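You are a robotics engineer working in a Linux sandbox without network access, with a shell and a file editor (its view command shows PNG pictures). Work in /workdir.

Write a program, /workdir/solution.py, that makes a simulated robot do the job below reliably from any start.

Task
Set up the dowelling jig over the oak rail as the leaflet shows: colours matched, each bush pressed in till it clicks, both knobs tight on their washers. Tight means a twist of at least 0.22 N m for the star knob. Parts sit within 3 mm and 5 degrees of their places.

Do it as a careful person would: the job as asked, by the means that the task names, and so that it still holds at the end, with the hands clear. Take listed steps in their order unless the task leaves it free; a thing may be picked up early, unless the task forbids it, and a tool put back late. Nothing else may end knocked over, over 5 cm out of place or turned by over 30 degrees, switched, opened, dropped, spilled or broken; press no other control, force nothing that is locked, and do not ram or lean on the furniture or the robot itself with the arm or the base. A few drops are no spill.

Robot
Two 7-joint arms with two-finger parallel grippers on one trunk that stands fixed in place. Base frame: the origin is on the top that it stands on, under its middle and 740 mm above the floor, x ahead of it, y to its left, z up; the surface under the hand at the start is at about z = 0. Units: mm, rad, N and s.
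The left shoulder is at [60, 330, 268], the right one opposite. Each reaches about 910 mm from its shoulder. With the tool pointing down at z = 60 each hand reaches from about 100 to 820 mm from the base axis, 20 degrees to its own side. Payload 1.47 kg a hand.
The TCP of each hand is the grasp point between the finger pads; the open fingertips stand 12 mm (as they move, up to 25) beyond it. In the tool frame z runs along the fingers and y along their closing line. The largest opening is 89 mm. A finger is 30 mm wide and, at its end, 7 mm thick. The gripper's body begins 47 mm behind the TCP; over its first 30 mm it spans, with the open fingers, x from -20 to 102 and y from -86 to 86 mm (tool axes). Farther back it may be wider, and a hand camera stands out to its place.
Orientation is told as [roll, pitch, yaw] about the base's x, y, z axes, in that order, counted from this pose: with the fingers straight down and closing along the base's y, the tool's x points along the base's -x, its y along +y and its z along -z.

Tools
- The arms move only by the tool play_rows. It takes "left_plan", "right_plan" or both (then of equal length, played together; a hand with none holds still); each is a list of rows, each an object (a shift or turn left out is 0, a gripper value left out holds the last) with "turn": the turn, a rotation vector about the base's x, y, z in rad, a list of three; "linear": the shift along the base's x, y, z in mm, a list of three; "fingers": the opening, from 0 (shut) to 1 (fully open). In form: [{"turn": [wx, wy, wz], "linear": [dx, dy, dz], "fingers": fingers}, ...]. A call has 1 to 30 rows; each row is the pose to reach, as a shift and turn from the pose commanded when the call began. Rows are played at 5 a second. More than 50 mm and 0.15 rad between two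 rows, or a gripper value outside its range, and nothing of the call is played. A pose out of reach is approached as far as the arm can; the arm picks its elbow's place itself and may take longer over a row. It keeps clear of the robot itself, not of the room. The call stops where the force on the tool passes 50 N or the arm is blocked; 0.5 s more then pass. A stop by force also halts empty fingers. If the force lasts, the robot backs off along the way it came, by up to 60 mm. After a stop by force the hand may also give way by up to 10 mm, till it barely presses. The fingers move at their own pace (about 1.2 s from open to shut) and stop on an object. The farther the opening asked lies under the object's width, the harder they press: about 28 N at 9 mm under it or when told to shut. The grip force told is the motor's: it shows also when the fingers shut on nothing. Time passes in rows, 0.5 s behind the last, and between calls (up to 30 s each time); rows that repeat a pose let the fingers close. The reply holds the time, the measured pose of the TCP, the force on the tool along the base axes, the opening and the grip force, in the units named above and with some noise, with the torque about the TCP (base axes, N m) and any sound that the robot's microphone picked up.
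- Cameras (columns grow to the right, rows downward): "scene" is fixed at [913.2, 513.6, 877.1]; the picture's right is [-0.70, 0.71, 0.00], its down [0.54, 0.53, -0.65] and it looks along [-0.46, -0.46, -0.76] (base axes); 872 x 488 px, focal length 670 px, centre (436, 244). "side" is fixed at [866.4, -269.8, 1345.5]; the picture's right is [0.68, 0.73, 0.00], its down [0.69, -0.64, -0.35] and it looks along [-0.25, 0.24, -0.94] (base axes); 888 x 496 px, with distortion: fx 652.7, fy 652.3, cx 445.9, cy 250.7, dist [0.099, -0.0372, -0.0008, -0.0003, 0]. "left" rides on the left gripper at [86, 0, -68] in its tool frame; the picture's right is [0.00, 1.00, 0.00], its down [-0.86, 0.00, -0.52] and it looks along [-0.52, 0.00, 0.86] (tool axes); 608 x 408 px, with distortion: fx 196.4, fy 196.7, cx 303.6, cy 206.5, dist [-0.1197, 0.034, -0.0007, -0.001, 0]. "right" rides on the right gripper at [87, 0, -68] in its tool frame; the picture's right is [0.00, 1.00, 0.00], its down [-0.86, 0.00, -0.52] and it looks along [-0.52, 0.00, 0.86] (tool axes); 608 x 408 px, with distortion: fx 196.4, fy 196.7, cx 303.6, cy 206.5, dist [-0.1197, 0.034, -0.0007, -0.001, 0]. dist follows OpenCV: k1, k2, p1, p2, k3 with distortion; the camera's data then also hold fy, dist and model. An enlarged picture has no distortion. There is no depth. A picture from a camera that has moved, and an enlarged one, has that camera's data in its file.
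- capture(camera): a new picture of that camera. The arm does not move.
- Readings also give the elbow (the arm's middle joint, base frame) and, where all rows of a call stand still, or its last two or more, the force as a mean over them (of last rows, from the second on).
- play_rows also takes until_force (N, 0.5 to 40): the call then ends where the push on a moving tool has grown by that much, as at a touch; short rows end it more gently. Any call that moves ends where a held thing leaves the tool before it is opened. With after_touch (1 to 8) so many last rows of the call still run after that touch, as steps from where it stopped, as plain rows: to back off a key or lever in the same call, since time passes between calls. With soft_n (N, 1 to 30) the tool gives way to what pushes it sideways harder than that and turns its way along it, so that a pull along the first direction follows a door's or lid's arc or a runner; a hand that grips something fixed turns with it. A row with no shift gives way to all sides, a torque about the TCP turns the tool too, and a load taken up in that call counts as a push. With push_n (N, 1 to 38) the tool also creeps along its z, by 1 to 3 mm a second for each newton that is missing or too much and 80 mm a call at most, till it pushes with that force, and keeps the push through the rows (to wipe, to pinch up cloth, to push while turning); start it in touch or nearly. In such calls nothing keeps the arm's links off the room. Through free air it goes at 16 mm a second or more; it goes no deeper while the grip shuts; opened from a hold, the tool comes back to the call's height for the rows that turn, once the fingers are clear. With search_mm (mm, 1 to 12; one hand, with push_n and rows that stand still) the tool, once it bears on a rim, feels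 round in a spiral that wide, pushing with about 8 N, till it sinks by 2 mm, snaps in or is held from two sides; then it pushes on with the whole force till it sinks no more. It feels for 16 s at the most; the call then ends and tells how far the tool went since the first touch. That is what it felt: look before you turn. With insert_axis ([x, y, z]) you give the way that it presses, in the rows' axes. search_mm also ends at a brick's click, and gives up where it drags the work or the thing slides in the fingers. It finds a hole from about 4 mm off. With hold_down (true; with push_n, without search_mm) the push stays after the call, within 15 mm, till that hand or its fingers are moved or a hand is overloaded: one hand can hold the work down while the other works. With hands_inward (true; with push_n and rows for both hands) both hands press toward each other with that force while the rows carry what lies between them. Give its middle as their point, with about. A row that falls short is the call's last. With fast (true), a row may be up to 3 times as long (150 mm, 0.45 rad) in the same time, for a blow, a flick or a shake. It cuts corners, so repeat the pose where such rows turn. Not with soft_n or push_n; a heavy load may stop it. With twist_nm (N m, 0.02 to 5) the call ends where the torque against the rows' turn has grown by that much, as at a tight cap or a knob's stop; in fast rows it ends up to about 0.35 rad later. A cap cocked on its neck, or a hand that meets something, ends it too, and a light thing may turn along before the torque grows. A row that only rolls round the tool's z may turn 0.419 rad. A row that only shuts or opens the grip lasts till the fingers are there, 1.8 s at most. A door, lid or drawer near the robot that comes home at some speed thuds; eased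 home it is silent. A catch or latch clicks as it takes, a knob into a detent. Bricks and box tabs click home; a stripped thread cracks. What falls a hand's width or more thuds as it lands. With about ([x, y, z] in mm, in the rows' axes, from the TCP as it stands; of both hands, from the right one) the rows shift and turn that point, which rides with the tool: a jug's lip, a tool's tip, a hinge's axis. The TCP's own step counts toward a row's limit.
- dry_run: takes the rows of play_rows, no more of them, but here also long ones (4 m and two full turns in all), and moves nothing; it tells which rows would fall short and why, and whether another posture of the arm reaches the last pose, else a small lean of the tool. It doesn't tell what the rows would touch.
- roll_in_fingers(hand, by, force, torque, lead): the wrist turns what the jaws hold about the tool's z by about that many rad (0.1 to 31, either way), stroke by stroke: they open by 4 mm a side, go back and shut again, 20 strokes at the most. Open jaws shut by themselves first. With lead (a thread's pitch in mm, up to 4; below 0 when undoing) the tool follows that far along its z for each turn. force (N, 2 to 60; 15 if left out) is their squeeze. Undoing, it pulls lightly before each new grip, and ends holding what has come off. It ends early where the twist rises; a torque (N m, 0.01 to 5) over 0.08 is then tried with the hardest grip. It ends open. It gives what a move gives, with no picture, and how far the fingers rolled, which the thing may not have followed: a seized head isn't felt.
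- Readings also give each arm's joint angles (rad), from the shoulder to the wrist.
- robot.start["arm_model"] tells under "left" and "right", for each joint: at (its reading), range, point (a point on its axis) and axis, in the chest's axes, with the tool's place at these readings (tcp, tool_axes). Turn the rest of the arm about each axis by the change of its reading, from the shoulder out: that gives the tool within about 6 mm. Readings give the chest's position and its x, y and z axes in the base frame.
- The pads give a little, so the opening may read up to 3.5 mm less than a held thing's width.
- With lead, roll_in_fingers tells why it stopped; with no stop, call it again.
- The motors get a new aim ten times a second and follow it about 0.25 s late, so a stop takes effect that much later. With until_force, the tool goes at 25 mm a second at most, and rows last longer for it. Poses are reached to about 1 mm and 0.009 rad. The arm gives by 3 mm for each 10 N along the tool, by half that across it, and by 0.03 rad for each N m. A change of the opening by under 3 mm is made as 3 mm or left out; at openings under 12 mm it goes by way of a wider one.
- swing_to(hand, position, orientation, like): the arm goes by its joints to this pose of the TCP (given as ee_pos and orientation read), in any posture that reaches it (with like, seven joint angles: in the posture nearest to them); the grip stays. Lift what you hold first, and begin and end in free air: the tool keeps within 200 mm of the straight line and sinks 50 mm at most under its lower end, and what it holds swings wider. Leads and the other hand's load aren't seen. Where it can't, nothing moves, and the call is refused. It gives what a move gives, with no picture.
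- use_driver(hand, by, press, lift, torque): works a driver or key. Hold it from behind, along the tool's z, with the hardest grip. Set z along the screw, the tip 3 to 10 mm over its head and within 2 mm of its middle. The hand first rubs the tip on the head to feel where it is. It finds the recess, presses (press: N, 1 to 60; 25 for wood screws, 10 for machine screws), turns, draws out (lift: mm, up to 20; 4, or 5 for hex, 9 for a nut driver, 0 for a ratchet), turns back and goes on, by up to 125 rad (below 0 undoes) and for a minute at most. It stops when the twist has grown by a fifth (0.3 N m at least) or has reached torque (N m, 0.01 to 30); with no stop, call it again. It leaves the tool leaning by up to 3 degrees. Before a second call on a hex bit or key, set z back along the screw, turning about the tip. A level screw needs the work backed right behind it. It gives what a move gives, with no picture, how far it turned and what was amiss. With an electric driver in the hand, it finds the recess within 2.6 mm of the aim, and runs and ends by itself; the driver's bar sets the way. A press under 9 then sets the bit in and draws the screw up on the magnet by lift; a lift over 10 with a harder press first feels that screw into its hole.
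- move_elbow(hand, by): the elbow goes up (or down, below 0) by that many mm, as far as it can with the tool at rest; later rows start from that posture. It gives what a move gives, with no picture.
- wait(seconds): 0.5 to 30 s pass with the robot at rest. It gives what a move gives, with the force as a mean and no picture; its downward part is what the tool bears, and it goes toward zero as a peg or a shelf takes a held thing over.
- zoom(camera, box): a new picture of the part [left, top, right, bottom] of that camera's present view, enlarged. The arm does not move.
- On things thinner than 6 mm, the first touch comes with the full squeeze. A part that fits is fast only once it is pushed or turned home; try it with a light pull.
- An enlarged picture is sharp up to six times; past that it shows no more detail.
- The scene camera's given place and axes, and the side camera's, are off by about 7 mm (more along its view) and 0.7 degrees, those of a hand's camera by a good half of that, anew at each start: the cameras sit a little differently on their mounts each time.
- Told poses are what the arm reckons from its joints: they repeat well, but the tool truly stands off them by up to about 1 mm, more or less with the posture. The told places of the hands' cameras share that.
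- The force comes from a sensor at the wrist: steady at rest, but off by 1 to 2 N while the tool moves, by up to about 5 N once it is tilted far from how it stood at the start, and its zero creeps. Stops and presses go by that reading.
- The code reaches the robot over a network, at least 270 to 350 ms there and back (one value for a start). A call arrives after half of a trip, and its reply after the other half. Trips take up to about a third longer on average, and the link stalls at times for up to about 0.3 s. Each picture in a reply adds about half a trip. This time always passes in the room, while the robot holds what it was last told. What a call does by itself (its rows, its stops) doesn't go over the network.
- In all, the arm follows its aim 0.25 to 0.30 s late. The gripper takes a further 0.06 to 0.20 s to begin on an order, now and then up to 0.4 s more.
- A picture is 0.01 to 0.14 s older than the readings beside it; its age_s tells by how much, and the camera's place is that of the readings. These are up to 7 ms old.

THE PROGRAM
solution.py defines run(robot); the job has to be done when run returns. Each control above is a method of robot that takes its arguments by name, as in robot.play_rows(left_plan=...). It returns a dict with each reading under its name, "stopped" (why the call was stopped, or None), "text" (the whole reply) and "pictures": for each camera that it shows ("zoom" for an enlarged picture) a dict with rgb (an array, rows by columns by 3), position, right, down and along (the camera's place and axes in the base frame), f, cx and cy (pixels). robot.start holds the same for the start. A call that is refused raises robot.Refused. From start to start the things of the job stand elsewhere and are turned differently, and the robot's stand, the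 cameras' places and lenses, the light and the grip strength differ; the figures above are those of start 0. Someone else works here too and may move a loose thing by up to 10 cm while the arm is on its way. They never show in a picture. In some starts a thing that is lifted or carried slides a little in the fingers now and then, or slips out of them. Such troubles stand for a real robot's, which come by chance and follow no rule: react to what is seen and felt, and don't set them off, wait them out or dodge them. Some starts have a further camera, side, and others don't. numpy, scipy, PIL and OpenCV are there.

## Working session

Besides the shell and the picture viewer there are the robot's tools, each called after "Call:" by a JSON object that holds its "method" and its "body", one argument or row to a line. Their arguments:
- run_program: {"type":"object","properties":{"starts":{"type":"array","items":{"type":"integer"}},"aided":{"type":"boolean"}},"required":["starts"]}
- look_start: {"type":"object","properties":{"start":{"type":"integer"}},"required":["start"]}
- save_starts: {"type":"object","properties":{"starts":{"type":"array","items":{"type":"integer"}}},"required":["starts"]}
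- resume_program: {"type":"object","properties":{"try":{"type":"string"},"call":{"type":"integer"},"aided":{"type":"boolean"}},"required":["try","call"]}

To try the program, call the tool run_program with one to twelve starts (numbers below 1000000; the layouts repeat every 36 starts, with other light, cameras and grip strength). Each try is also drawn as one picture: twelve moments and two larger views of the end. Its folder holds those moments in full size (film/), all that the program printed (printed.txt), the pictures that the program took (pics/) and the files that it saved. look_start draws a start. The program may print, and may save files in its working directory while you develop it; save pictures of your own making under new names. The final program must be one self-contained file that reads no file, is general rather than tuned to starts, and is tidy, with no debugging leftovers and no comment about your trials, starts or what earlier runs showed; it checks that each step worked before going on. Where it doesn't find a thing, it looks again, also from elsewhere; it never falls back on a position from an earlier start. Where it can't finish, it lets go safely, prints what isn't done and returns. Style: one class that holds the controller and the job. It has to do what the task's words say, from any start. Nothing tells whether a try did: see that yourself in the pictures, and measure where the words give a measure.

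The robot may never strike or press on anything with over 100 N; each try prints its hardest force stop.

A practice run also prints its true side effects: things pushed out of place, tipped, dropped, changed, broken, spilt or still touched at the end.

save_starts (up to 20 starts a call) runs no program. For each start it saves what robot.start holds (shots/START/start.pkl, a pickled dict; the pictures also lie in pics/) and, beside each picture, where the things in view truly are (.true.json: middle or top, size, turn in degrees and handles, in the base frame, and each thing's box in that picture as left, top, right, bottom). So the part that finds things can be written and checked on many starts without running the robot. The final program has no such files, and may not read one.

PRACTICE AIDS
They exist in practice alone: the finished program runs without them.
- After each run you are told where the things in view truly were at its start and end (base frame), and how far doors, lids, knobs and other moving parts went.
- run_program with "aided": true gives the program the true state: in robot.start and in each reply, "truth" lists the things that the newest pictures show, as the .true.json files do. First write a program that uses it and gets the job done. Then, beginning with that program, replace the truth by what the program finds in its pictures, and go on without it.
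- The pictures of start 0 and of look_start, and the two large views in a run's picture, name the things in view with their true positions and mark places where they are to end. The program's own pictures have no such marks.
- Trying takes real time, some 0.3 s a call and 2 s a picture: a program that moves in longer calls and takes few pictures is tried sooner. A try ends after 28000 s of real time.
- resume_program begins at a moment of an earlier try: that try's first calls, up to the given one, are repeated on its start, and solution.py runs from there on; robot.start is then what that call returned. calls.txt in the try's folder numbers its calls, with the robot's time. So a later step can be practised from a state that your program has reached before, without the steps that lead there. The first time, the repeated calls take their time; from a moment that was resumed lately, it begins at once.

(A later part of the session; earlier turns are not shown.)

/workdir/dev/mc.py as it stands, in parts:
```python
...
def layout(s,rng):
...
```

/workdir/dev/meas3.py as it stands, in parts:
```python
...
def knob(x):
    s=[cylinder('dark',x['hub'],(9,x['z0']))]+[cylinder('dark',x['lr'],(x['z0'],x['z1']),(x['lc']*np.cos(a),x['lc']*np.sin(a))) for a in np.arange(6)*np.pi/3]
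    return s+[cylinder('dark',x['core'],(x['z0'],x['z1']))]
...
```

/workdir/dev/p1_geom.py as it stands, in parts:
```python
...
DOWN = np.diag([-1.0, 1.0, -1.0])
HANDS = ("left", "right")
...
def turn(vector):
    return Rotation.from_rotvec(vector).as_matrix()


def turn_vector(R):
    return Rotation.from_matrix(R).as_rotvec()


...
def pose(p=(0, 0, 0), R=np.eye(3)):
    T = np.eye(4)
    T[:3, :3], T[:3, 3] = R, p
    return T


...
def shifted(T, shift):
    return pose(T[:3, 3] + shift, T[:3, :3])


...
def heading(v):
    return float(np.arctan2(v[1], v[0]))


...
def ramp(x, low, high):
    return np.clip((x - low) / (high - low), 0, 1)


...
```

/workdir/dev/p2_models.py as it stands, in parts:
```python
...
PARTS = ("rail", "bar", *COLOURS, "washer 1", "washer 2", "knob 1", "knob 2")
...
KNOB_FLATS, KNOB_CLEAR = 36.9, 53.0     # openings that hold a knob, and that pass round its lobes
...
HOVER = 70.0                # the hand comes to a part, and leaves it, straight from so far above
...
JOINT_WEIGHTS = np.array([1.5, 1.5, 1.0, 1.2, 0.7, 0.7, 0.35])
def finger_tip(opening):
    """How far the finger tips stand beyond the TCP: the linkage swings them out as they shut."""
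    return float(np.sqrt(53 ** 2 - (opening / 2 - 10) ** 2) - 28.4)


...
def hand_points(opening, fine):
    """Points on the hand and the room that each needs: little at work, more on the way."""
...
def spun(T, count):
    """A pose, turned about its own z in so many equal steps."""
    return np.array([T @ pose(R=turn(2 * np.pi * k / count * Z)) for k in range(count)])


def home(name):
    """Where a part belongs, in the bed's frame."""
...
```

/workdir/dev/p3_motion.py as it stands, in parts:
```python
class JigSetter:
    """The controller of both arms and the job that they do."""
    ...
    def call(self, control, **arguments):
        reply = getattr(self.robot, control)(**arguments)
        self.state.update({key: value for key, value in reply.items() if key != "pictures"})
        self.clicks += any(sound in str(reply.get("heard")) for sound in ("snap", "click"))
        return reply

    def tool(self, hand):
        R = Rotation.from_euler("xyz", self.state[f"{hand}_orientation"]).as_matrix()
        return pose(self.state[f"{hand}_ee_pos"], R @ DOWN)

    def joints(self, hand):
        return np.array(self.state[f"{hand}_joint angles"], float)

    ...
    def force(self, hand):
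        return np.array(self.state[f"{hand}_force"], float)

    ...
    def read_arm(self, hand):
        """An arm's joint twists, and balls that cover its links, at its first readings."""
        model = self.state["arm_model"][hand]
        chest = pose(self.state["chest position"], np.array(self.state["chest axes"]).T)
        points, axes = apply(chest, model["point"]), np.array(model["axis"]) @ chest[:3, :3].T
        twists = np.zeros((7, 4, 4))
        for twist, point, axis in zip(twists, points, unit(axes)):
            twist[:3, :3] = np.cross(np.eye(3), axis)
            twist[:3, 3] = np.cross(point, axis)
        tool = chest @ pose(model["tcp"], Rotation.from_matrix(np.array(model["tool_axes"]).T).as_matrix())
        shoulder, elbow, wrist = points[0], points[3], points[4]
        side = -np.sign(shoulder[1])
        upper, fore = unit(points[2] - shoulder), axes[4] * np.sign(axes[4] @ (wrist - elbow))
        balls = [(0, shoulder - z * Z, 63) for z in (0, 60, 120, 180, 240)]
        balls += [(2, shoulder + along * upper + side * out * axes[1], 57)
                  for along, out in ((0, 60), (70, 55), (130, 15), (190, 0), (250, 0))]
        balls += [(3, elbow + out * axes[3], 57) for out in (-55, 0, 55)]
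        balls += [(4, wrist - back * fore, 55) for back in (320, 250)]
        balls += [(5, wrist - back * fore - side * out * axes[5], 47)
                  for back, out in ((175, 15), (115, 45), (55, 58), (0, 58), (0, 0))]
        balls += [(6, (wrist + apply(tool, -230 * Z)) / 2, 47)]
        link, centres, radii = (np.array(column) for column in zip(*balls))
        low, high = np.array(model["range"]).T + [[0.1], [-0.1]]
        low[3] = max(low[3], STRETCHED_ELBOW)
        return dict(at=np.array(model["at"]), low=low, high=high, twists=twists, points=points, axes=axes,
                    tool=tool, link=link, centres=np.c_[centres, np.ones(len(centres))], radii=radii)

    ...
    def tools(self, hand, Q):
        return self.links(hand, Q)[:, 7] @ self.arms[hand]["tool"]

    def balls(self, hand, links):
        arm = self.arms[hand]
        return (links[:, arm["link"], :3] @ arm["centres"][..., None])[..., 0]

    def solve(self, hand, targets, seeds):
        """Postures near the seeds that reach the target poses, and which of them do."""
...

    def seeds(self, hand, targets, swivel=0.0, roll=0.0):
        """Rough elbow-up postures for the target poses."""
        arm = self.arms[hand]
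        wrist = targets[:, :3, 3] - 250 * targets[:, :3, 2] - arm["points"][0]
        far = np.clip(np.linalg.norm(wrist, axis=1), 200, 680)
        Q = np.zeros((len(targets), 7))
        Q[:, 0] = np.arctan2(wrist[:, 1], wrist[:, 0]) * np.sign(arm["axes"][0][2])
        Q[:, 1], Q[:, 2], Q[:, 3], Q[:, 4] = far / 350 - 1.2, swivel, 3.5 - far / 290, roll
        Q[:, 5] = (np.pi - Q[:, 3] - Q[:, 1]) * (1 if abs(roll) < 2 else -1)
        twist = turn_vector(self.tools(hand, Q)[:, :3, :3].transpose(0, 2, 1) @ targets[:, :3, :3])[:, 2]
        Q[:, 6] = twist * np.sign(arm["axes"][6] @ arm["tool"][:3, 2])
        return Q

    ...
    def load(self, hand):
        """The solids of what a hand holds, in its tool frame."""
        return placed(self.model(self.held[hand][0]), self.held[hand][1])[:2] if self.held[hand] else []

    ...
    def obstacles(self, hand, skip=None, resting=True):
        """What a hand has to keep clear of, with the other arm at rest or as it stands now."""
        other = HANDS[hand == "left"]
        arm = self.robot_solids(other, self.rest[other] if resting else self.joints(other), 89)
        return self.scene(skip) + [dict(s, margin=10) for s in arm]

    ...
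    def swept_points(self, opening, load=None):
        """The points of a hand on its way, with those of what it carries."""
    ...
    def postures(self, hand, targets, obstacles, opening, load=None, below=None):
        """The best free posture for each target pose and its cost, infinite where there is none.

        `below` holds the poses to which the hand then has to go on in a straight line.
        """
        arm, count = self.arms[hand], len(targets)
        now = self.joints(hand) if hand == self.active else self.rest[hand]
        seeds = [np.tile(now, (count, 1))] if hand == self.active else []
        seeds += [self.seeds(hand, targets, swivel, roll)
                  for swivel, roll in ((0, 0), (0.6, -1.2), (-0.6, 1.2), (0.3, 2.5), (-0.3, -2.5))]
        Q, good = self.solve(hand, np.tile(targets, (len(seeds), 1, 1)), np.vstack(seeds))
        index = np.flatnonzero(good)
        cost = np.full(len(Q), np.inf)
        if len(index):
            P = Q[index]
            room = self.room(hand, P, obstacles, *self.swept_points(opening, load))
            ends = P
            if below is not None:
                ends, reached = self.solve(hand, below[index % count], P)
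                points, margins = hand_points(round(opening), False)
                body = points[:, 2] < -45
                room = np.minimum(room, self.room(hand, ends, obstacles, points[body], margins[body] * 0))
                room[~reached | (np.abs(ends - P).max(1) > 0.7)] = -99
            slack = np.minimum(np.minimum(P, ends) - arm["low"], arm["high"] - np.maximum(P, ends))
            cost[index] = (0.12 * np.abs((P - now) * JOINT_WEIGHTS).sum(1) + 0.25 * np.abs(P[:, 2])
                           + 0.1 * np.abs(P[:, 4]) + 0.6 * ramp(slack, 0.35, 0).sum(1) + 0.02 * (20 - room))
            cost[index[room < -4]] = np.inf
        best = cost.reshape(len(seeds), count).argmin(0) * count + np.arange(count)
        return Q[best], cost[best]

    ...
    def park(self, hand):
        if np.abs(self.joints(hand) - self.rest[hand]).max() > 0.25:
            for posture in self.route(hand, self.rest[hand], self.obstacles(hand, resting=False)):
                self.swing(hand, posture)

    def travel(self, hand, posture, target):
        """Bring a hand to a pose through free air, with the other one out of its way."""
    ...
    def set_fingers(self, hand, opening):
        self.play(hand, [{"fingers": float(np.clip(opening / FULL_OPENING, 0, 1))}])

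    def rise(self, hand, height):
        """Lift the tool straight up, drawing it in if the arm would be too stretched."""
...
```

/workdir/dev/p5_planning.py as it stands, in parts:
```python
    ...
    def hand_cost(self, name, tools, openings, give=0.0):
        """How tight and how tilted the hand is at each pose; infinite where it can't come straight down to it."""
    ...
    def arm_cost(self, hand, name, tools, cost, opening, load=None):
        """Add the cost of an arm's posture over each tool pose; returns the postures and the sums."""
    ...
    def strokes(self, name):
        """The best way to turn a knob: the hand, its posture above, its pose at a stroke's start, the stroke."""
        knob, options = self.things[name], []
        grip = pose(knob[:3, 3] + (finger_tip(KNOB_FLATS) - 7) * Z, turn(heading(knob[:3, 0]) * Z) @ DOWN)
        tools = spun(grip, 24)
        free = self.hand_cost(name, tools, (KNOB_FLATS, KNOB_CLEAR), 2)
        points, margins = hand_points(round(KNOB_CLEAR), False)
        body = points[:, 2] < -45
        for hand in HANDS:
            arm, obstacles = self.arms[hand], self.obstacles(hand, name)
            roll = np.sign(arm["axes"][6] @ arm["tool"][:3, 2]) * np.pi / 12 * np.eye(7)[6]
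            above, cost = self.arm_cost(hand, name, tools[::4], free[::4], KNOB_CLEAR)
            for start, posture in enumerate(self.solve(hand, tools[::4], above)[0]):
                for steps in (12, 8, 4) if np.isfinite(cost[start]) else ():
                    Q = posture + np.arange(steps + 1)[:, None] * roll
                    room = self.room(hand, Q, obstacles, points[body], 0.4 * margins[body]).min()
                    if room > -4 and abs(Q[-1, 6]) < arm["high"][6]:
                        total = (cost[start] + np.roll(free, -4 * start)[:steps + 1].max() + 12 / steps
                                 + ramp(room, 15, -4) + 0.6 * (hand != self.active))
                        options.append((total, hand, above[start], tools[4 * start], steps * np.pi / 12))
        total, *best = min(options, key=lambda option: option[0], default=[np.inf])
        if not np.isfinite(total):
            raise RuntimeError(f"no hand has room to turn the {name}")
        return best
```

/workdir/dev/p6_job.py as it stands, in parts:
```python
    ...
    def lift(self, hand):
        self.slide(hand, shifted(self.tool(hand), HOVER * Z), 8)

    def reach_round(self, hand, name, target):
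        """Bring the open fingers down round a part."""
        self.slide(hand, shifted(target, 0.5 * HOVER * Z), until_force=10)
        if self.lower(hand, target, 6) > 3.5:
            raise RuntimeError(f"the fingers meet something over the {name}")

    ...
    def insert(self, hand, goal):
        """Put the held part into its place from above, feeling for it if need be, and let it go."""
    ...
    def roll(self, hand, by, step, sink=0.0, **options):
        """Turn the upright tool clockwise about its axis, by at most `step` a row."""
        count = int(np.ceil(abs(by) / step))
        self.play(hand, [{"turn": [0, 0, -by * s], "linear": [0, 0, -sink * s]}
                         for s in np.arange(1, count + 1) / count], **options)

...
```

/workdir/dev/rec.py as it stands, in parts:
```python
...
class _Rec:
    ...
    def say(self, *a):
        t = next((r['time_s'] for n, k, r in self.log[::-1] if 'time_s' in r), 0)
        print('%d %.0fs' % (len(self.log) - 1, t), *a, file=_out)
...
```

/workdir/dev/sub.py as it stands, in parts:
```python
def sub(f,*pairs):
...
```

```bash
cd /workdir && cat > /tmp/t10.py <<'E'
__name__='x'
exec(open('/workdir/dev/mc.py').read())
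rng=np.random.default_rng(0)
j=layout(15,rng); j.things={'leaflet':pose((3000,0,0))}; hand='left'; arm=j.arms[hand]
N=500
r=np.r_[rng.uniform(110,260,N//2),rng.uniform(260,880,N//2)]; b=rng.uniform(-1.4,0.8,N); tl=rng.choice([0,0,0.26,0.52,0.78,1.05],N)
T=np.array([pose((60+r[i]*np.cos(b[i]),330+r[i]*np.sin(b[i]),rng.uniform(15,100)),turn(rng.uniform(0,7)*Z)@turn(tl[i]*Y*rng.choice([-1,1]))@DOWN) for i in range(N)])
H=pose(70*Z)@T; obs=j.obstacles(hand); pts,mg=hand_points(40,False); body=pts[:,2]<-45
def test(S):
    P,good=j.solve(hand,H,S); c=np.full(N,np.inf); i=np.flatnonzero(good); P=P[i]
    room=j.room(hand,P,obs,*j.swept_points(40)); E,ok=j.solve(hand,T[i],P)
    room=np.minimum(room,j.room(hand,E,obs,pts[body],mg[body]*0)); room[~ok|(np.abs(E-P).max(1)>.7)]=-99
    slack=np.minimum(np.minimum(P,E)-arm['low'],arm['high']-np.maximum(P,E))
    c[i]=0.12*np.abs((P-j.rest[hand])*JOINT_WEIGHTS).sum(1)+.25*np.abs(P[:,2])+.1*np.abs(P[:,4])+.6*ramp(slack,.35,0).sum(1)+.02*(20-room)
    c[i[room<-4]]=np.inf
    return c
def seeds2(swivel,roll,comp):
    wrist=H[:,:3,3]-250*H[:,:3,2]-arm['points'][0]
    far=np.clip(np.linalg.norm(wrist,axis=1)+(130 if abs(roll)>2 else 0),200,680)
    Q=np.zeros((N,7)); Q[:,0]=np.arctan2(wrist[:,1],wrist[:,0])*np.sign(arm['axes'][0][2])-comp*swivel
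    Q[:,1],Q[:,2],Q[:,3],Q[:,4]=far/350-1.2,swivel,3.5-far/290,roll
    Q[:,5]=(np.pi-Q[:,3]-Q[:,1])*(1 if abs(roll)<2 else -1)
    tw=turn_vector(j.tools(hand,Q)[:,:3,:3].transpose(0,2,1)@H[:,:3,:3])[:,2]
    Q[:,6]=tw*np.sign(arm['axes'][6]@arm['tool'][:3,2]); return Q
R={}
old=np.min([test(j.seeds(hand,H,*a)) for a in ((0,0),(0.6,-1.2),(-0.6,1.2),(0.3,2.5),(-0.3,-2.5))],0)
for sw,ro,co in itertools.product((0,.3,.6,1.0),(0,-1.2,1.2,-2.6,2.6),(0,1)):
    if sw==0 and (co or ro<0): continue
    R[sw,ro,co]=np.minimum(test(seeds2(sw,ro,co)),test(seeds2(-sw,-ro,co)))
brute=np.min([test(rng.uniform(arm['low'],arm['high'],(N,7))) for _ in range(25)]+list(R.values())+[old],0)
f=lambda c:'near %d far %d cost %.2f'%(np.isfinite(c[:N//2]).sum(),np.isfinite(c[N//2:]).sum(),np.minimum(c,5)[np.isfinite(brute)].mean())
print('brute',f(brute)); print('old',f(old))
cur=R[0,0,0]; print(f(cur))
for _ in range(4):
    k=min(R,key=lambda k:np.minimum(np.minimum(cur,R[k]),5).mean()); cur=np.minimum(cur,R[k]); print(k,f(cur))
E
time python3 /tmp/t10.py
```

```text
brute near 176 far 158 cost 1.12
old near 110 far 156 cost 1.77
near 71 far 143 cost 2.31
(1.0, -2.6, 1) near 131 far 147 cost 1.74
(1.0, 0, 1) near 153 far 157 cost 1.38
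(0.3, -2.6, 0) near 160 far 157 cost 1.30
(0.6, 2.6, 1) near 164 far 158 cost 1.25
real	0m15.670s
user	0m15.288s
sys	0m0.548s
```

```bash
cd /workdir && cat dev/sub.py exp.sh dev/rec.py dev/x2.py tr.sh
```

```text
def sub(f,*pairs):
    f='/workdir/dev/'+f; s=open(f).read()
    for a,b in zip(pairs[::2],pairs[1::2]):
        if isinstance(a,tuple):
            assert s.count(a[0])==1,(f,a,s.count(a[0])); i=s.index(a[0]); j=s.index(a[1],i+1) if a[1] else len(s); s=s[:i]+b+s[j:]
        else:
            assert s.count(a)==1,(f,a,s.count(a)); s=s.replace(a,b)
    open(f,'w').write(s)
#!/bin/bash
# exp.sh file : dev build whose job is experiment(rec) from the file
cd /workdir; ./build.sh dev >/dev/null; cat dev/resume.py $1 >> solution.py; echo '_inner_run = experiment' >> solution.py; python3 -m py_compile solution.py


# ---- development recorder ----
import pickle as _pickle, time as _time, traceback as _tb
np.set_printoptions(precision=2, suppress=True, linewidth=200)
_out = open('out.txt', 'w', buffering=1)
_N = {'grey jig bed':'bed','oak rail':'rail','guide bar':'bar','thick washer':'washer','red drill bush':'red','yellow drill bush':'yellow','blue drill bush':'blue','star knob':'knob','dowelling jig leaflet':'leaflet','bush board':'board','guide bar board':'tray'}
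_C = {'bed':33,'board':11,'tray':8.5,'leaflet':133,'knob':-8.1,'red':-5.5,'yellow':-5.5,'blue':-5.5}
class _Rec:
    def __init__(self, robot):
        self._r = robot; self.Refused = robot.Refused; self.start = robot.start; self.log = [('start', {}, self._strip(robot.start))]; self.snaps = []; self.truth = []
    @staticmethod
    def _strip(r):
        r = dict(r); r['pictures'] = {k: {a: b for a, b in p.items() if a != 'rgb'} for k, p in r.get('pictures', {}).items()}
        return r
    def __getattr__(self, name):
        def call(**k):
            try:
                r = getattr(self._r, name)(**k)
            except self.Refused as e:
                self.log.append((name, k, {'refused': str(e)})); self.say('refused'); raise
            self.log.append((name, k, self._strip(r)))
            if r.get('pictures') and r.get('truth'): self.truth = r['truth']
            extra = [l for l in r['text'].splitlines() if not l.startswith(('left_', 'right_', 'chest', 'time_s', 'truth')) and 'joints allow' not in l and 'went since' not in l]
            h = k.get('hand') or ('left' if 'left_plan' in k else 'right')
            if name != 'zoom' and 'twist_nm' not in k and (r.get('stopped') or name == 'roll_in_fingers' or r.get('heard') or 'search_mm' in k) and not ('until_force' in k and 'asked' in str(r.get('stopped')) and not r.get('heard')):
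                self.say('   .', name, np.array(r[h + '_ee_pos']), 'F', np.array(r[h + '_force']), 'Tz', r[h + '_wrist_torque'][2], 'o', r[h + '_opening'], ' / '.join(extra)[:130])
            if len(self.log) % 25 == 0: self.save()
            return r
        return call
    def say(self, *a):
        t = next((r['time_s'] for n, k, r in self.log[::-1] if 'time_s' in r), 0)
        print('%d %.0fs' % (len(self.log) - 1, t), *a, file=_out)
    def save(self):
        _pickle.dump(self.log, open('log.pkl', 'wb')); _pickle.dump(self.snaps, open('snaps.pkl', 'wb'))
def _err(rec, name, T):
    c = apply(T, _C.get(kind(name), 0) * Z)
    t = min((t for t in rec.truth if _N.get(t['name']) == kind(name)), key=lambda t: np.linalg.norm(np.array(t['centre']) - c), default=None)
    s = '%s t%.0f' % (T[:3, 3].round(1), np.degrees(angle(T[:3, 2], Z)))
    return s if t is None else s + ' err%s t%.0f' % ((c - t['centre']).round(1), t.get('tilt') or 0)
_last = {}
def _wrap(method):
    inner = getattr(JigSetter, method)
    def outer(self, *a, **k):
        rec, t0, i0 = self.robot, _time.process_time(), len(self.robot.log)
        rec.snaps.append(dict(method=method, i=i0, args=a, things=dict(self.things), held=dict(self.held), done=list(self.done), mount=dict(self.mount), active=self.active, bare=self.bare, bench=self.bench))
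        snap = rec.snaps[-1]; _last['best'] = 0
        try: r = inner(self, *a, **k)
        except RuntimeError as e:
            if getattr(e, 'told', 0) == 0: rec.say('!!', method, e); e.told = 1
            raise
        if method == 'survey': rec.say('survey', ' '.join('%s(%.0f,%.0f,%.0f t%.0f)' % (n, *T[:3, 3], np.degrees(angle(T[:3, 2], Z))) for n, T in self.things.items()))
        elif method == 'plan' and 'shift' in r: rec.say('PLAN PUSH', a[0], r['hand'], r['tool'][:3, 3], r['shift'])
        elif method == 'plan': rec.say('PLAN', a[0], r['hand'], 'home' if r['final'] else (r['goal'][:3, 3].round(), round(np.degrees(angle(r['goal'][:3, 2], Z)))), 'c%.1f' % r['cost'], inverse(r['grip'])[:3, 3].round(1), r['gap'], 'tilts %.0f %.0f' % tuple(np.degrees(np.arcsin((r[n] @ r['grip'])[2, 0])) for n in ('part', 'goal')), 'cpu %.1f' % (_time.process_time() - t0))
        elif method == 'glance': T, T0 = _last['T'], snap['things'][a[1]]; rec.say(' glance', a[1], 's%.2f' % _last['score'], 'd', (T[:3, 3] - T0[:3, 3]).round(1), (turn_vector(T[:3, :3] @ T0[:3, :3].T) * 1e3).round(), '' if r else 'FAILED')
        elif method == 'measure_held': G, G0 = self.held[a[0]][1], snap['held'][a[0]][1]; rec.say(' held s%.2f' % _last['best'], G[:3, 3].round(1), 'd', (G[:3, 3] - G0[:3, 3]).round(1), (turn_vector(G[:3, :3] @ G0[:3, :3].T) * 1e3).round(), 'o', self.opening(a[0]), 'Fz', self.force(a[0])[2])
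        elif method == 'examine': rec.say(' examine', a[0], 's%.2f' % _last['best'], _err(rec, a[0], self.things[a[0]]), 'rel', (inverse(self.things['bed'] @ home(a[0])) @ self.things[a[0]])[:3, 3].round(1))
        elif method == 'lower': rec.say(' lower %.1f' % r, 'F', self.force(a[0]))
        elif method == 'wind':
            if r or len(rec.log) - i0 > 3: rec.say(' wind', r, self.tool(a[0])[:3, 3], 'calls', len(rec.log) - i0, [(x[2][a[0] + '_wrist_torque'][2]) for x in rec.log[i0 + 1:-1]], rec.log[-2][2][a[0] + '_force'])
        elif method == 'route':
            if len(r) > 1: rec.say(' route', len(r))
        elif method != 'travel': rec.say(method, *[x for x in a if isinstance(x, str)], '' if r is None else r if np.isscalar(r) else '..')
        return r
    setattr(JigSetter, method, outer)
for _m in ('survey plan glance measure_held examine lower route travel insert press pick install tighten lay_aside put_down wind back_off').split():
    if hasattr(JigSetter, _m): _wrap(_m)
_fit = fit
def fit(*a, **k):
    r = _fit(*a, **k); _last.update(score=r[1], T=r[0], best=max(r[1], _last.get('best', 0))); return r
_inner_run = run
def run(robot):
    rec = _Rec(robot)
    import builtins
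    globals()['print'] = lambda *a, **k: builtins.print(*a, **k) if k else (builtins.print(*a), rec.say('PRINT', *a))
    try:
        _inner_run(rec)
    except Exception:
        rec.say(_tb.format_exc()); print('CRASH', _tb.format_exc().splitlines()[-1])
    finally:
        rec.save(); rec.say('END cpu %.0f' % _time.process_time())
def experiment(rec):
    j, snap = _resumed(rec, '/workdir/runs/016_start10', 'back_off', None, 1)
    h = 'right'
    def probe(q, like=True):
        T = j.tools(h, np.array([q]))[0]
        k = dict(like=list(map(float, q))) if like else {}
        try:
            j.call('swing_to', hand=h, position=T[:3, 3].tolist(), orientation=Rotation.from_matrix(T[:3, :3] @ DOWN).as_euler('xyz').tolist(), **k); r = 'ok %.2f' % np.abs(j.joints(h) - q).max()
        except rec.Refused as e: r = 'REF ' + str(e)[:30]
        print('P', np.array(q), T[:3, 3].round(), 'g', T[2, :3], r, 'o', j.opening(h), file=_out)
        return r[0] == 'o'
    def walk(goal, n):
        if probe(goal): return
        for q in np.linspace(j.joints(h), goal, n + 1)[1:]: probe(q)
    q0 = j.joints(h); goal = np.array([-0.28, 0.35, -0.23, 2.09, -0.95, 0.4, -0.05])
    probe(q0)
    walk(goal, 6)
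    walk(q0, 4)
    j.rise(h, 345)
    q1 = j.joints(h)
    walk(q1 + np.array([0, 0, 0, 0, 0, 0, -3.1]), 6)
    walk(q1, 4)
    walk(j.rest[h], 8)
#!/bin/bash
# tr.sh run-dir [from-line-pattern] : compact trace
grep -v '^  File\|^    [a-z~^]\|^RuntimeError\|Traceback\|^$\|^     *[~^]' $1/out.txt | sed -e 's/[a-z]* joints allow a turn about the tool.s z of: //; s/the force on the tool changed by as much as was asked.*/TOUCH/; s/  */ /g' | sed -n "/${2:-.}/,\$p" | cut -c1-${3:-220}
```

```bash
cd /workdir && python3 - <<'E'
import sys; sys.path.insert(0,'dev')
from sub import sub
sub('p3_motion.py',
'''    def seeds(self, hand, targets, swivel=0.0, roll=0.0):
        """Rough elbow-up postures for the target poses."""
''','''    def seeds(self, hand, targets, swivel=0.0, roll=0.0):
        """Rough elbow-up postures for the target poses; with the forearm rolled over they reach nearer the base."""
''',
'''far = np.clip(np.linalg.norm(wrist, axis=1), 200, 680)''','''far = np.clip(np.linalg.norm(wrist, axis=1) + 50 * abs(roll), 200, 680)''',
'''* np.sign(arm["axes"][0][2])
''','''* np.sign(arm["axes"][0][2]) - swivel
''',
'''(1 if abs(roll) < 2 else -1)''','''(-1 if roll else 1)''',
'''                  for swivel, roll in ((0, 0), (0.6, -1.2), (-0.6, 1.2), (0.3, 2.5), (-0.3, -2.5))]''',
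'''                  for swivel, roll in ((0, 0), (1, 0), (-1, 0), (1, -2.6), (-1, 2.6), (0.3, -2.6), (-0.3, 2.6))]''')
E
cat > /tmp/t11.py <<'E'
__name__='x'
exec(open('/workdir/dev/mc.py').read())
for s in (15,9,18,10,21):
  for sw in (0,1.3):
    j=layout(s,np.random.default_rng(0))
    for h in HANDS:
        sg=np.sign(j.arms[h]['axes'][0][2]*j.arms[h]['points'][0][1]); j.rest[h][0]+=sg*sw; j.rest[h][2]-=sg*sw
    if s==15: print({h:(j.rest[h],j.tools(h,j.rest[h][None])[0,:3,3]) for h in HANDS})
    for n in PARTS[:-1]: j.things.pop(n,None); j.done.append(n)
    name='knob 2'; j.things[name]=knob=j.things['bed']@home(name); print(s,sw,knob[:3,3])
    grip = pose(knob[:3, 3] + (finger_tip(KNOB_FLATS) - 7) * Z, turn(heading(knob[:3, 0]) * Z) @ DOWN)
    tools = spun(grip, 12)
    for hand in HANDS:
        Q,c=j.arm_cost(hand,name,tools,np.zeros(12),KNOB_CLEAR); print('  ',hand,c)
    try: r=j.strokes(name); print('  ',r[0],r[1],r[3])
    except RuntimeError as e: print('  ',e)
E
python3 /tmp/t11.py
```

```text
{'left': (array([-0.95, -0.62, -0.  ,  2.19,  0.  ,  1.58,  0.  ]), array([228.65, 565.98, 370.  ])), 'right': (array([-0.95, -0.62,  0.  ,  2.19,  0.  ,  1.58,  0.  ]), array([ 228.37, -565.84,  370.  ]))}
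15 0 [156.58 148.47  76.2 ]
   left [1.4  1.48 1.89 1.87 1.46 1.59 1.56 1.89 1.83 1.46 1.45 1.54]
   right [ inf  inf  inf  inf  inf 1.05  inf  inf 1.02 1.28  inf 1.14]
   left [-0.2  -0.62  0.9   2.59 -2.58 -1.05  0.5 ] 3.141592653589793
{'left': (array([-2.25, -0.62,  1.3 ,  2.19,  0.  ,  1.58,  0.  ]), array([209.45, 597.57, 244.12])), 'right': (array([-2.25, -0.62,  1.3 ,  2.19,  0.  ,  1.58,  0.  ]), array([ 209.15, -597.49,  244.14]))}
15 1.3 [156.58 148.47  76.2 ]
   left [1.58 1.66 2.28 2.26 1.63 1.76 1.73 2.28 2.   1.64 1.62 1.71]
   right [inf inf inf inf inf inf inf inf inf inf inf inf]
   left [-0.2  -0.62  0.9   2.59 -2.58 -1.05  0.5 ] 3.141592653589793
9 0 [ 190.04 -229.27   76.2 ]
   left [inf inf inf inf inf inf inf inf inf inf inf inf]
   right [ inf 2.   1.94 2.12  inf 2.07 1.94 1.92 1.89 1.89 1.85 2.25]
   right [ 2.   -0.87 -0.79  2.74  2.51 -1.17 -2.03] 2.0943951023931953
9 1.3 [ 190.04 -229.27   76.2 ]
   left [inf inf inf inf inf inf inf inf inf inf inf inf]
   right [ inf 2.39 2.33 2.51  inf 2.46 2.33 2.31 2.28 2.28 2.24 2.64]
   right [ 2.   -0.87 -0.79  2.74  2.51 -1.17 -2.03] 2.0943951023931953
18 0 [113.02 213.06  76.2 ]
   left [ inf  inf  inf  inf  inf  inf  inf 2.69 2.75 2.81  inf  inf]
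   right [inf inf inf inf inf inf inf inf inf inf inf inf]
   no hand has room to turn the knob 2
18 1.3 [113.02 213.06  76.2 ]
   left [ inf  inf  inf  inf  inf  inf  inf 3.08 3.14 3.2   inf  inf]
   right [inf inf inf inf inf inf inf inf inf inf inf inf]
   no hand has room to turn the knob 2
10 0 [147.17 153.48  76.2 ]
   left [1.46 1.47 1.8  1.77 1.49 1.65 1.69 1.81 1.61 1.4  1.44 1.6 ]
   right [inf inf inf inf inf inf inf inf 1.2 inf inf inf]
   left [-0.18 -0.68  0.88  2.63 -2.56 -1.07  1.5 ] 3.141592653589793
10 1.3 [147.17 153.48  76.2 ]
   left [1.64 1.65 2.19 2.16 1.67 1.83 1.87 2.2  1.78 1.58 1.62 1.78]
   right [inf inf inf inf inf inf inf inf inf inf inf inf]
   left [-0.18 -0.68  0.88  2.63 -2.56 -1.07  1.5 ] 3.141592653589793
21 0 [156.16 174.82  76.2 ]
   left [1.74 1.84 2.11 1.79 1.77 1.8  1.82 1.85 1.69 1.63 1.74 1.88]
   right [inf inf inf inf inf inf inf inf inf inf inf inf]
   left [-0.3  -0.77  0.84  2.68 -2.53 -1.12  2.23] 3.141592653589793
21 1.3 [156.16 174.82  76.2 ]
   left [1.93 2.23 2.5  2.   1.96 2.19 2.21 2.24 1.88 1.81 1.93 2.27]
   right [inf inf inf inf inf inf inf inf inf inf inf inf]
   left [-0.3  -0.77  0.84  2.68 -2.53 -1.12  2.23] 3.141592653589793
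```

```bash
cd /workdir && ls shots/18/pics && python3 - <<'E'
import cv2
a=cv2.imread('shots/18/pics/000_scene.png'); cv2.imwrite('m.png',cv2.resize(a,None,fx=1.5,fy=1.5,interpolation=cv2.INTER_CUBIC))
E
```

```text
000_left.json
000_left.png
000_left.true.json
000_right.json
000_right.png
000_right.true.json
000_scene.json
000_scene.png
000_scene.true.json
000_side.json
000_side.png
000_side.true.json
```

View /workdir/m.png

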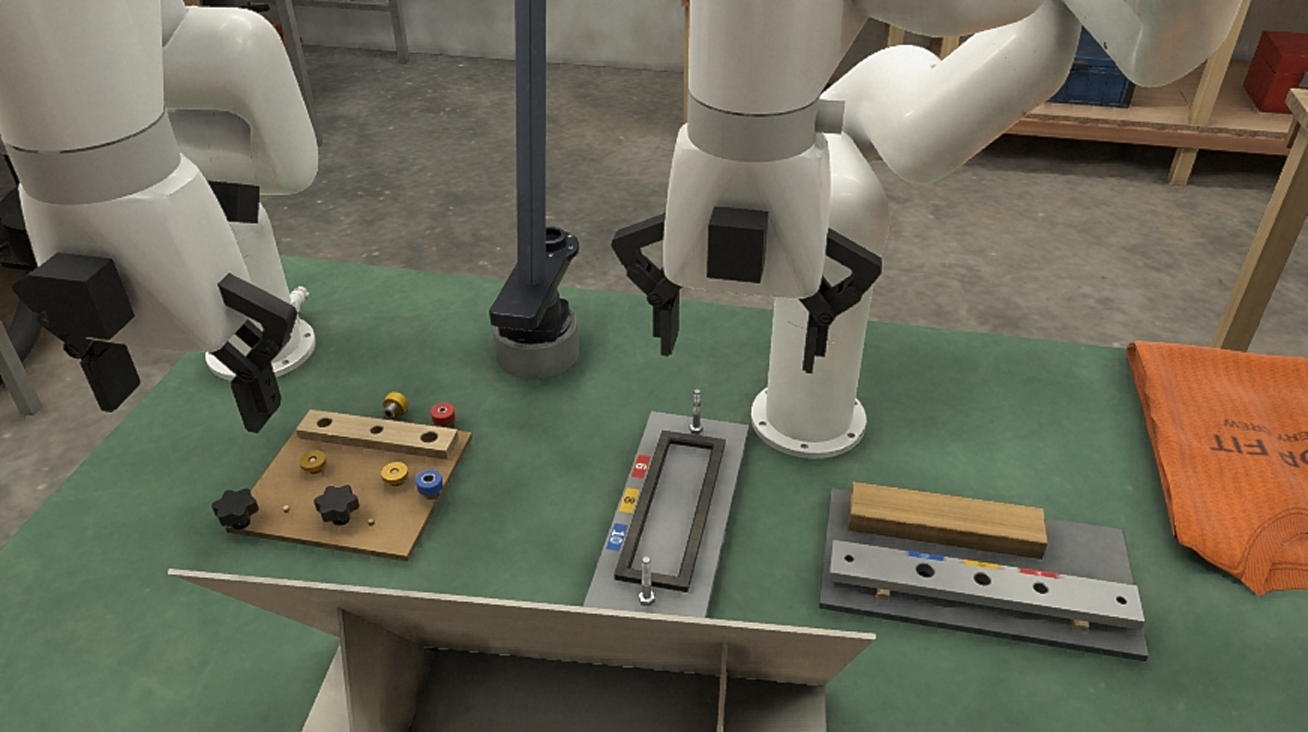

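```bash
cd /workdir && python3 - <<'E'
import sys; sys.path.insert(0,'dev')
from sub import sub
sub('p3_motion.py',
'''balls = [(0, shoulder - z * Z, 63) for z in (0, 60, 120, 180, 240)]''',
'''balls = [(0, shoulder - z * Z, 62 - z / 24) for z in (0, 50, 100, 145, 190, 235)]''')
E
cat > dev/x3.py <<'E'
def experiment(rec):
    import glob, json
    j = JigSetter(rec)
    key = np.round(rec.start['left_ee_pos'])
    s = next(s for s in (18, 9, 15, 10, 21) if np.abs(np.round(_pickle.load(open(f'/workdir/shots/{s}/start.pkl', 'rb'))['left_ee_pos']) - key).max() < 3)
    j.things = _pickle.load(open(f'/tmp/lay{s}.pkl', 'rb'))
    name = 'knob 2'; j.things[name] = j.things['bed'] @ home(name)
    hand, posture, start, stroke = j.strokes(name)
    def show(w): rec.say(w, j.joints(hand), j.tool(hand)[:3, 3], j.force(hand), j.state['stopped'], j.state[hand + '_elbow'])
    rec.say(s, hand, posture, stroke, start[:3, 3])
    for h in HANDS: j.rise(h, 345)
    j.set_fingers(hand, KNOB_CLEAR)
    j.travel(hand, posture, shifted(start, HOVER * Z)); show('hover')
    j.call('capture', camera='scene')
    j.reach_round(hand, name, start); show('low')
    j.call('capture', camera='scene')
    for k in range(3):
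        j.roll(hand, stroke, 0.11, 0.2, twist_nm=0.4); show('rolled')
        if k == 0: j.call('capture', camera='scene')
        j.roll(hand, -stroke, 0.14); show('back')
    j.lift(hand); show('lifted')
    j.park(hand); show('parked')
E
cat > /tmp/t12.py <<'E'
__name__='x'
exec(open('/workdir/dev/mc.py').read())
for s in (15,9,18,10,21):
    j=layout(s,np.random.default_rng(0)); pickle.dump(j.things,open(f'/tmp/lay{s}.pkl','wb'))
    name='knob 2'; j.things[name]=knob=j.things['bed']@home(name)
    try: r=j.strokes(name); print('  ',r[0],r[1],r[3])
    except RuntimeError as e: print('  ',e)
E
python3 /tmp/t12.py; cat dev/resume.py; ./exp.sh dev/x3.py
```

```text
   left [-0.2  -0.62  0.9   2.59 -2.58 -1.05  0.5 ] 3.141592653589793
   right [ 2.   -0.87 -0.79  2.74  2.51 -1.17 -2.03] 2.0943951023931953
   no hand has room to turn the knob 2
   left [-0.18 -0.68  0.88  2.63 -2.56 -1.07  1.5 ] 3.141592653589793
   left [-0.3  -0.77  0.84  2.68 -2.53 -1.12  2.23] 3.141592653589793

# ---- development resume: continue from a snapshot of an earlier try
def _resumed(rec, run_dir, method, name, nth=0):
    log = _pickle.load(open(run_dir + '/log.pkl', 'rb'))
    snap = [s for s in _pickle.load(open(run_dir + '/snaps.pkl', 'rb')) if s['method'] == method and (name is None or any(isinstance(a, str) and a == name for a in s['args']))][nth]
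    now, first = rec.start, dict(log[0][2])
    first['pictures'] = {c: dict(p, rgb=cv2.imread(log[0][2].get('dir', run_dir) + '/pics/000_%s.png' % c)[:, :, ::-1]) for c, p in first['pictures'].items()}
    rec.start = first; rec.log[0] = ('start', {}, dict(rec._strip(first), dir=log[0][2].get('dir', run_dir)))
    job = JigSetter(rec)
    job.state.update({k: v for k, v in now.items() if k != 'pictures'})
    for k in ('things', 'held', 'mount', 'done', 'active', 'bare', 'bench'): setattr(job, k, snap[k])
    job.calibrated, job.surveys = set(HANDS), 1
    return job, snap
def _show(j, hand, *a):
    s = j.state; j.robot.say(*a, np.array(s[hand + '_ee_pos']), 'F', np.array(s[hand + '_force']), 'M', np.array(s[hand + '_wrist_torque']), 'o', s[hand + '_opening'])
```

```bash
cd /workdir && cat > /tmp/t13.py <<'E'
__name__='x'
exec(open('/workdir/dev/mc.py').read())
j=layout(18,np.random.default_rng(0)); hand='left'
name='knob 2'; j.things[name]=knob=j.things['bed']@home(name)
grip = pose(knob[:3, 3] + (finger_tip(KNOB_FLATS) - 7) * Z, turn(heading(knob[:3, 0]) * Z) @ DOWN)
tools = spun(grip, 24); arm=j.arms[hand]
Q,c=j.arm_cost(hand,name,tools,np.zeros(24),KNOB_CLEAR); print(c)
k=c.argmin(); P=j.solve(hand,tools[k][None],Q[k][None])[0][0]; print(k,Q[k],P)
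pts,mg=hand_points(53,False); body=pts[:,2]<-45
roll = np.sign(arm["axes"][6] @ arm["tool"][:3, 2]) * np.pi / 12 * np.eye(7)[6]
R=P+np.arange(-12,12)[:,None]*roll
print(j.room(hand,R,j.obstacles(hand,name),pts[body],0.4*mg[body]).round())
links=j.links(hand,R); tl=links[:,7]@arm['tool']; balls=j.balls(hand,links); link=arm['link']
at=pts@tl[:,:3,:3].transpose(0,2,1)+tl[:,None,:3,3]
g=np.linalg.norm(at[:,:,None]-balls[:,None,link<5],axis=-1)-arm['radii'][link<5]
for i in range(0,24,2):
    a,b=np.unravel_index(g[i].argmin(),g[i].shape); print(i-12,'%.0f'%g[i].min(),pts[a],link[b],balls[i,b])
E
python3 /tmp/t13.py
```

```text
[ inf 2.83  inf  inf  inf  inf  inf 2.72 2.78  inf  inf  inf  inf 2.77 2.65 2.75 2.71 2.75 2.76 3.02 2.86  inf  inf  inf]
14 [ 2.52 -1.04 -0.68  2.86  2.54 -1.27 -1.35] [ 2.39 -0.78 -0.79  2.97  2.46 -0.91 -1.45]
[ -5. -31. -43. -43. -22.   1.  -3.  -7. -12. -11.  -2.  -1.   6.   2.   5.   3.   3.   3.  -2.  -7. -12. -11.  -2.  -3.]
-12 3 [108.83  13.   -86.47] 0 [ 60.1 329.9 168. ]
-10 -35 [108.83  13.   -86.47] 0 [ 60.1 329.9 168. ]
-8 -14 [108.83 -13.   -86.47] 0 [ 60.1 329.9 168. ]
-6 5 [  37.  -52. -120.] 0 [ 60.1 329.9 218. ]
-4 -4 [  7.   -74.08 -78.03] 0 [ 60.1 329.9 168. ]
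-2 6 [ -7.   -74.08 -78.03] 0 [ 60.1 329.9 168. ]
0 14 [ -56.  -18. -119.] 0 [ 60.1 329.9 218. ]
2 13 [ -56.  -18. -119.] 0 [ 60.1 329.9 218. ]
4 11 [ -56.   18. -119.] 0 [ 60.1 329.9 218. ]
6 6 [ -34.   52. -120.] 0 [ 60.1 329.9 218. ]
8 -4 [ -7.    74.08 -78.03] 0 [ 60.1 329.9 168. ]
10 6 [  7.    74.08 -78.03] 0 [ 60.1 329.9 168. ]
```

```bash
cd /workdir && cat >> /tmp/t13.py <<'E'
free = j.hand_cost(name, tools, (KNOB_FLATS, KNOB_CLEAR), 2); print(free)
above, cost = j.arm_cost(hand, name, tools[::4], free[::4], KNOB_CLEAR); print(cost,above[4])
posture=j.solve(hand, tools[::4], above)[0][4]; print(posture)
print(j.room(hand,posture+np.arange(9)[:,None]*roll,j.obstacles(hand,name),pts[body],0.4*mg[body]).round())
E
python3 /tmp/t13.py | tail -4
```

```text
[0. 0. 0. 0. 0. 0. 0. 0. 0. 0. 0. 0. 0. 0. 0. 0. 0. 0. 0. 0. 0. 0. 0. 0.]
[ inf  inf 2.78  inf 2.71 2.86] [ 2.52 -1.04 -0.68  2.86  2.54 -1.27 -1.87]
[ 2.39 -0.78 -0.79  2.97  2.46 -0.91 -1.97]
[  5.   3.   3.   3.  -2.  -7. -12. -11.  -2.]
```

```bash
cd /workdir && python3 - <<'E'
import sys; sys.path.insert(0,'dev')
from sub import sub
sub('p3_motion.py',
'''room[~reached | (np.abs(ends - P).max(1) > 0.7)] = -99''','''room[~reached | (np.abs((ends - P) * JOINT_WEIGHTS).max(1) > 0.8)] = -99''')
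sub('p5_planning.py',
'''            above, cost = self.arm_cost(hand, name, tools[::4], free[::4], KNOB_CLEAR)
''','''            above, cost = self.postures(hand, pose(HOVER * Z) @ tools[::4], obstacles, KNOB_CLEAR,
                                        below=np.roll(tools[::4], -1, 0))
''')
E
python3 /tmp/t12.py; ./exp.sh dev/x3.py
```

```text
   left [-0.2  -0.62  0.9   2.59 -2.58 -1.05  0.5 ] 3.141592653589793
   right [ 2.   -0.87 -0.79  2.74  2.51 -1.17 -2.03] 2.0943951023931953
   no hand has room to turn the knob 2
   left [-0.18 -0.68  0.88  2.63 -2.56 -1.07  2.55] 3.141592653589793
   left [ 2.33 -0.77 -0.84  2.68  2.53 -1.12 -0.09] 2.0943951023931953
```

```bash
cd /workdir && cat > /tmp/t13.py <<'E'
__name__='x'
exec(open('/workdir/dev/mc.py').read())
j=layout(18,np.random.default_rng(0)); hand='left'
name='knob 2'; j.things[name]=knob=j.things['bed']@home(name)
grip = pose(knob[:3, 3] + (finger_tip(KNOB_FLATS) - 7) * Z, turn(heading(knob[:3, 0]) * Z) @ DOWN)
tools = spun(grip, 24); arm=j.arms[hand]; obs=j.obstacles(hand,name)
pts,mg=hand_points(53,False); body=pts[:,2]<-45
H=pose(70*Z)@tools[16:17]
for a in ((1, -2.6), (-1, 2.6), (0.3, -2.6), (-0.3, 2.6)):
    P,g=j.solve(hand,H,j.seeds(hand,H,*a)); E,g2=j.solve(hand,tools[20:21],P)
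    print(a,g,P,j.room(hand,P,obs,*j.swept_points(53)),g2,E,j.room(hand,E,obs,pts[body],mg[body]*0))
E
python3 /tmp/t13.py
```

```text
(1, -2.6) [ True] [[-0.23 -1.04  0.68  2.86 -2.54 -1.27  2.03]] [-41.74] [ True] [[ 0.08 -0.66  0.69  2.94 -2.58 -0.82  1.29]] [-36.2]
(-1, 2.6) [ True] [[ 2.52 -1.04 -0.68  2.86  2.54 -1.27 -1.87]] [3.62] [ True] [[ 2.61 -1.   -0.9   3.01  2.3  -1.08 -2.76]] [-1.56]
(0.3, -2.6) [ True] [[ 0.66 -0.65  0.29  2.78 -2.94 -1.    2.85]] [-8.34] [ True] [[ 0.74 -0.45  0.28  2.89 -2.95 -0.7   1.88]] [-1.56]
(-0.3, 2.6) [ True] [[ 1.64 -0.65 -0.29  2.78  2.94 -1.   -2.69]] [3.62] [ True] [[ 1.66 -0.47 -0.35  2.89  2.9  -0.71  2.56]] [-1.56]
```

```bash
cd /workdir && python3 - <<'E'
import sys; sys.path.insert(0,'dev')
from sub import sub
sub('p3_motion.py',
'''room[~reached | (np.abs((ends - P) * JOINT_WEIGHTS).max(1) > 0.8)] = -99''','''room[~reached | (np.abs(ends - P).max(1) > 0.7)] = -99''')
sub('p5_planning.py',
('''            above, cost = self.postures(hand, pose(HOVER''','''        total, *best ='''),
'''            above, cost = self.arm_cost(hand, name, tools, free + 3 * (np.arange(24) % 4 > 0), KNOB_CLEAR)
            below = self.solve(hand, tools, above)[0]
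            for start, steps in itertools.product(np.flatnonzero(np.isfinite(cost)), (12, 8, 4)):
                Q = np.vstack([P[start] + np.arange(steps + 1)[:, None] * roll for P in (above, below)])
                room = self.room(hand, Q, obstacles, points[body], 0.4 * margins[body]).min()
                if room > -4 and np.abs(Q[:, 6]).max() < arm["high"][6]:
                    total = (cost[start] + np.roll(free, -start)[:steps + 1].max() + 12 / steps
                             + ramp(room, 15, -4) + 0.6 * (hand != self.active))
                    options.append((total, hand, above[start], tools[start], steps * np.pi / 12))
''')
E
time python3 /tmp/t12.py; ./exp.sh dev/x3.py
```

```text
   left [ 2.36 -0.62 -0.9   2.59  2.59 -1.04  1.03] 3.141592653589793
   right [ 2.   -0.87 -0.79  2.74  2.51 -1.17 -2.03] 2.0943951023931953
   left [ 2.52 -1.04 -0.68  2.86  2.54 -1.27 -1.35] 1.0471975511965976
   left [ 2.4  -0.68 -0.88  2.63  2.56 -1.07  1.1 ] 3.141592653589793
   left [ 2.33 -0.76 -0.84  2.68  2.53 -1.11  0.95] 3.141592653589793
real	0m2.143s
user	0m2.260s
sys	0m0.084s
```

Call:
{"method": "run_program", "body": {
  "starts": [18,9,10],
  "aided": true
}}

```text
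start 18: the program ran to its end; ended at 17 s after 11 calls; force stops 0; side effects: none; picture: runs/018_start18/film.png
truly, at the start (base frame, mm): grey jig bed middle [231.0, 211.0, 33.0], turned -1.0 degrees; oak rail middle [204.0, 472.0, 21.0], turned -90.0 degrees; guide bar middle [279.0, 501.0, 23.0], turned -90.0 degrees; thick washer middle [247.0, -75.0, 20.0], turned -90.0 degrees; thick washer middle [247.0, -165.0, 20.0], turned -90.0 degrees; red drill bush middle [147.0, -62.0, 12.0], turned 73.0 degrees; yellow drill bush middle [141.0, -123.0, 12.0], turned 85.0 degrees; blue drill bush middle [259.0, -32.0, 21.0], turned -64.0 degrees; star knob middle [308.0, -107.0, 24.0], turned -13.0 degrees; star knob middle [332.0, -201.0, 24.0], turned -131.0 degrees; dowelling jig leaflet middle [512.0, 171.0, 133.0], turned -85.0 degrees; guide bar board middle [244.0, 501.0, 9.0], turned -90.0 degrees; bush board middle [250.0, -120.0, 11.0], turned -90.0 degrees
truly, at the end (base frame, mm): grey jig bed middle [231.0, 211.0, 33.0], turned -1.0 degrees; oak rail middle [204.0, 472.0, 21.0], turned -90.0 degrees; guide bar middle [279.0, 501.0, 23.0], turned -90.0 degrees; thick washer middle [247.0, -75.0, 20.0], turned -90.0 degrees; thick washer middle [247.0, -165.0, 20.0], turned -90.0 degrees; red drill bush middle [147.0, -62.0, 12.0], turned 73.0 degrees; yellow drill bush middle [141.0, -123.0, 12.0], turned 85.0 degrees; blue drill bush middle [259.0, -32.0, 21.0], turned -64.0 degrees; star knob middle [308.0, -107.0, 24.0], turned -13.0 degrees; star knob middle [332.0, -201.0, 24.0], turned -131.0 degrees; bush board middle [250.0, -120.0, 11.0], turned -90.0 degrees; dowelling jig leaflet middle [512.0, 171.0, 133.0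], turned -85.0 degrees; guide bar board middle [244.0, 501.0, 9.0], turned -90.0 degrees
CRASH RuntimeError: the left arm can't swing there: it found no way there; nothing moved

start 9: the program ran to its end; ended at 58 s after 21 calls; force stops 0; side effects: none; picture: runs/018_start9/film.png
truly, at the start (base frame, mm): grey jig bed middle [289.0, -165.0, 33.0], turned 33.0 degrees; oak rail middle [134.0, 50.0, 21.0], turned -54.0 degrees; guide bar middle [177.0, 118.0, 23.0], turned -54.0 degrees; thick washer middle [511.0, -303.0, 20.0], turned -45.0 degrees; thick washer middle [574.0, -366.0, 20.0], turned -45.0 degrees; red drill bush middle [467.0, -410.0, 12.0], turned -139.0 degrees; yellow drill bush middle [608.0, -478.0, 12.0], turned -122.0 degrees; blue drill bush middle [460.0, -332.0, 23.0], turned -45.0 degrees; star knob middle [580.0, -255.0, 24.0], turned -135.0 degrees; star knob middle [641.0, -325.0, 24.0], turned -79.0 degrees; dowelling jig leaflet middle [577.0, 18.0, 133.0], turned -49.0 degrees; bush board middle [544.0, -332.0, 11.0], turned -45.0 degrees; guide bar board middle [149.0, 98.0, 9.0], turned -54.0 degrees
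truly, at the end (base frame, mm): grey jig bed middle [289.0, -165.0, 33.0], turned 33.0 degrees; oak rail middle [134.0, 50.0, 21.0], turned -54.0 degrees; guide bar middle [177.0, 118.0, 23.0], turned -54.0 degrees; thick washer middle [511.0, -303.0, 20.0], turned -45.0 degrees; thick washer middle [574.0, -366.0, 20.0], turned -45.0 degrees; red drill bush middle [467.0, -410.0, 12.0], turned -139.0 degrees; yellow drill bush middle [608.0, -478.0, 12.0], turned -122.0 degrees; blue drill bush middle [460.0, -332.0, 23.0], turned -45.0 degrees; star knob middle [580.0, -255.0, 24.0], turned -135.0 degrees; star knob middle [641.0, -325.0, 24.0], turned -79.0 degrees

start 10: the program ran to its end; ended at 68 s after 20 calls; force stops 0; side effects: none; picture: runs/018_start10/film.png
truly, at the start (base frame, mm): grey jig bed middle [263.0, 176.0, 33.0], turned 11.0 degrees; oak rail middle [260.0, 429.0, 21.0], turned -95.0 degrees; guide bar middle [338.0, 453.0, 23.0], turned -95.0 degrees; thick washer middle [302.0, -126.0, 20.0], turned -92.0 degrees; thick washer middle [299.0, -216.0, 20.0], turned -92.0 degrees; red drill bush middle [194.0, -192.0, 12.0], turned -35.0 degrees; yellow drill bush middle [249.0, -311.0, 12.0], turned -45.0 degrees; blue drill bush middle [312.0, -169.0, 21.0], turned 167.0 degrees; star knob middle [361.0, -91.0, 24.0], turned -28.0 degrees; star knob middle [376.0, -201.0, 24.0], turned -130.0 degrees; dowelling jig leaflet middle [566.0, 140.0, 133.0], turned -86.0 degrees; bush board middle [304.0, -172.0, 11.0], turned -92.0 degrees; guide bar board middle [303.0, 456.0, 9.0], turned -95.0 degrees
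truly, at the end (base frame, mm): grey jig bed middle [263.0, 176.0, 33.0], turned 11.0 degrees; oak rail middle [260.0, 429.0, 21.0], turned -95.0 degrees; guide bar middle [338.0, 453.0, 23.0], turned -95.0 degrees; thick washer middle [302.0, -126.0, 20.0], turned -92.0 degrees; thick washer middle [299.0, -216.0, 20.0], turned -92.0 degrees; red drill bush middle [194.0, -192.0, 12.0], turned -35.0 degrees; yellow drill bush middle [249.0, -311.0, 12.0], turned -45.0 degrees; blue drill bush middle [312.0, -169.0, 21.0], turned 167.0 degrees; star knob middle [361.0, -91.0, 24.0], turned -28.0 degrees; star knob middle [376.0, -201.0, 24.0], turned -130.0 degrees; guide bar board middle [303.0, 456.0, 9.0], turned -95.0 degrees; orange work shirt middle [73.0, 780.0, 11.0], its own corners (two of the hem, then the upper outer ends) [[231.0, 825.0, 9.0], [231.0, 733.0, 10.0], [128.0, 680.0, 10.0], [128.0, 881.0, 10.0]], the middle of its top edge [256.0, 780.0, 2.0], 29% lying open
```

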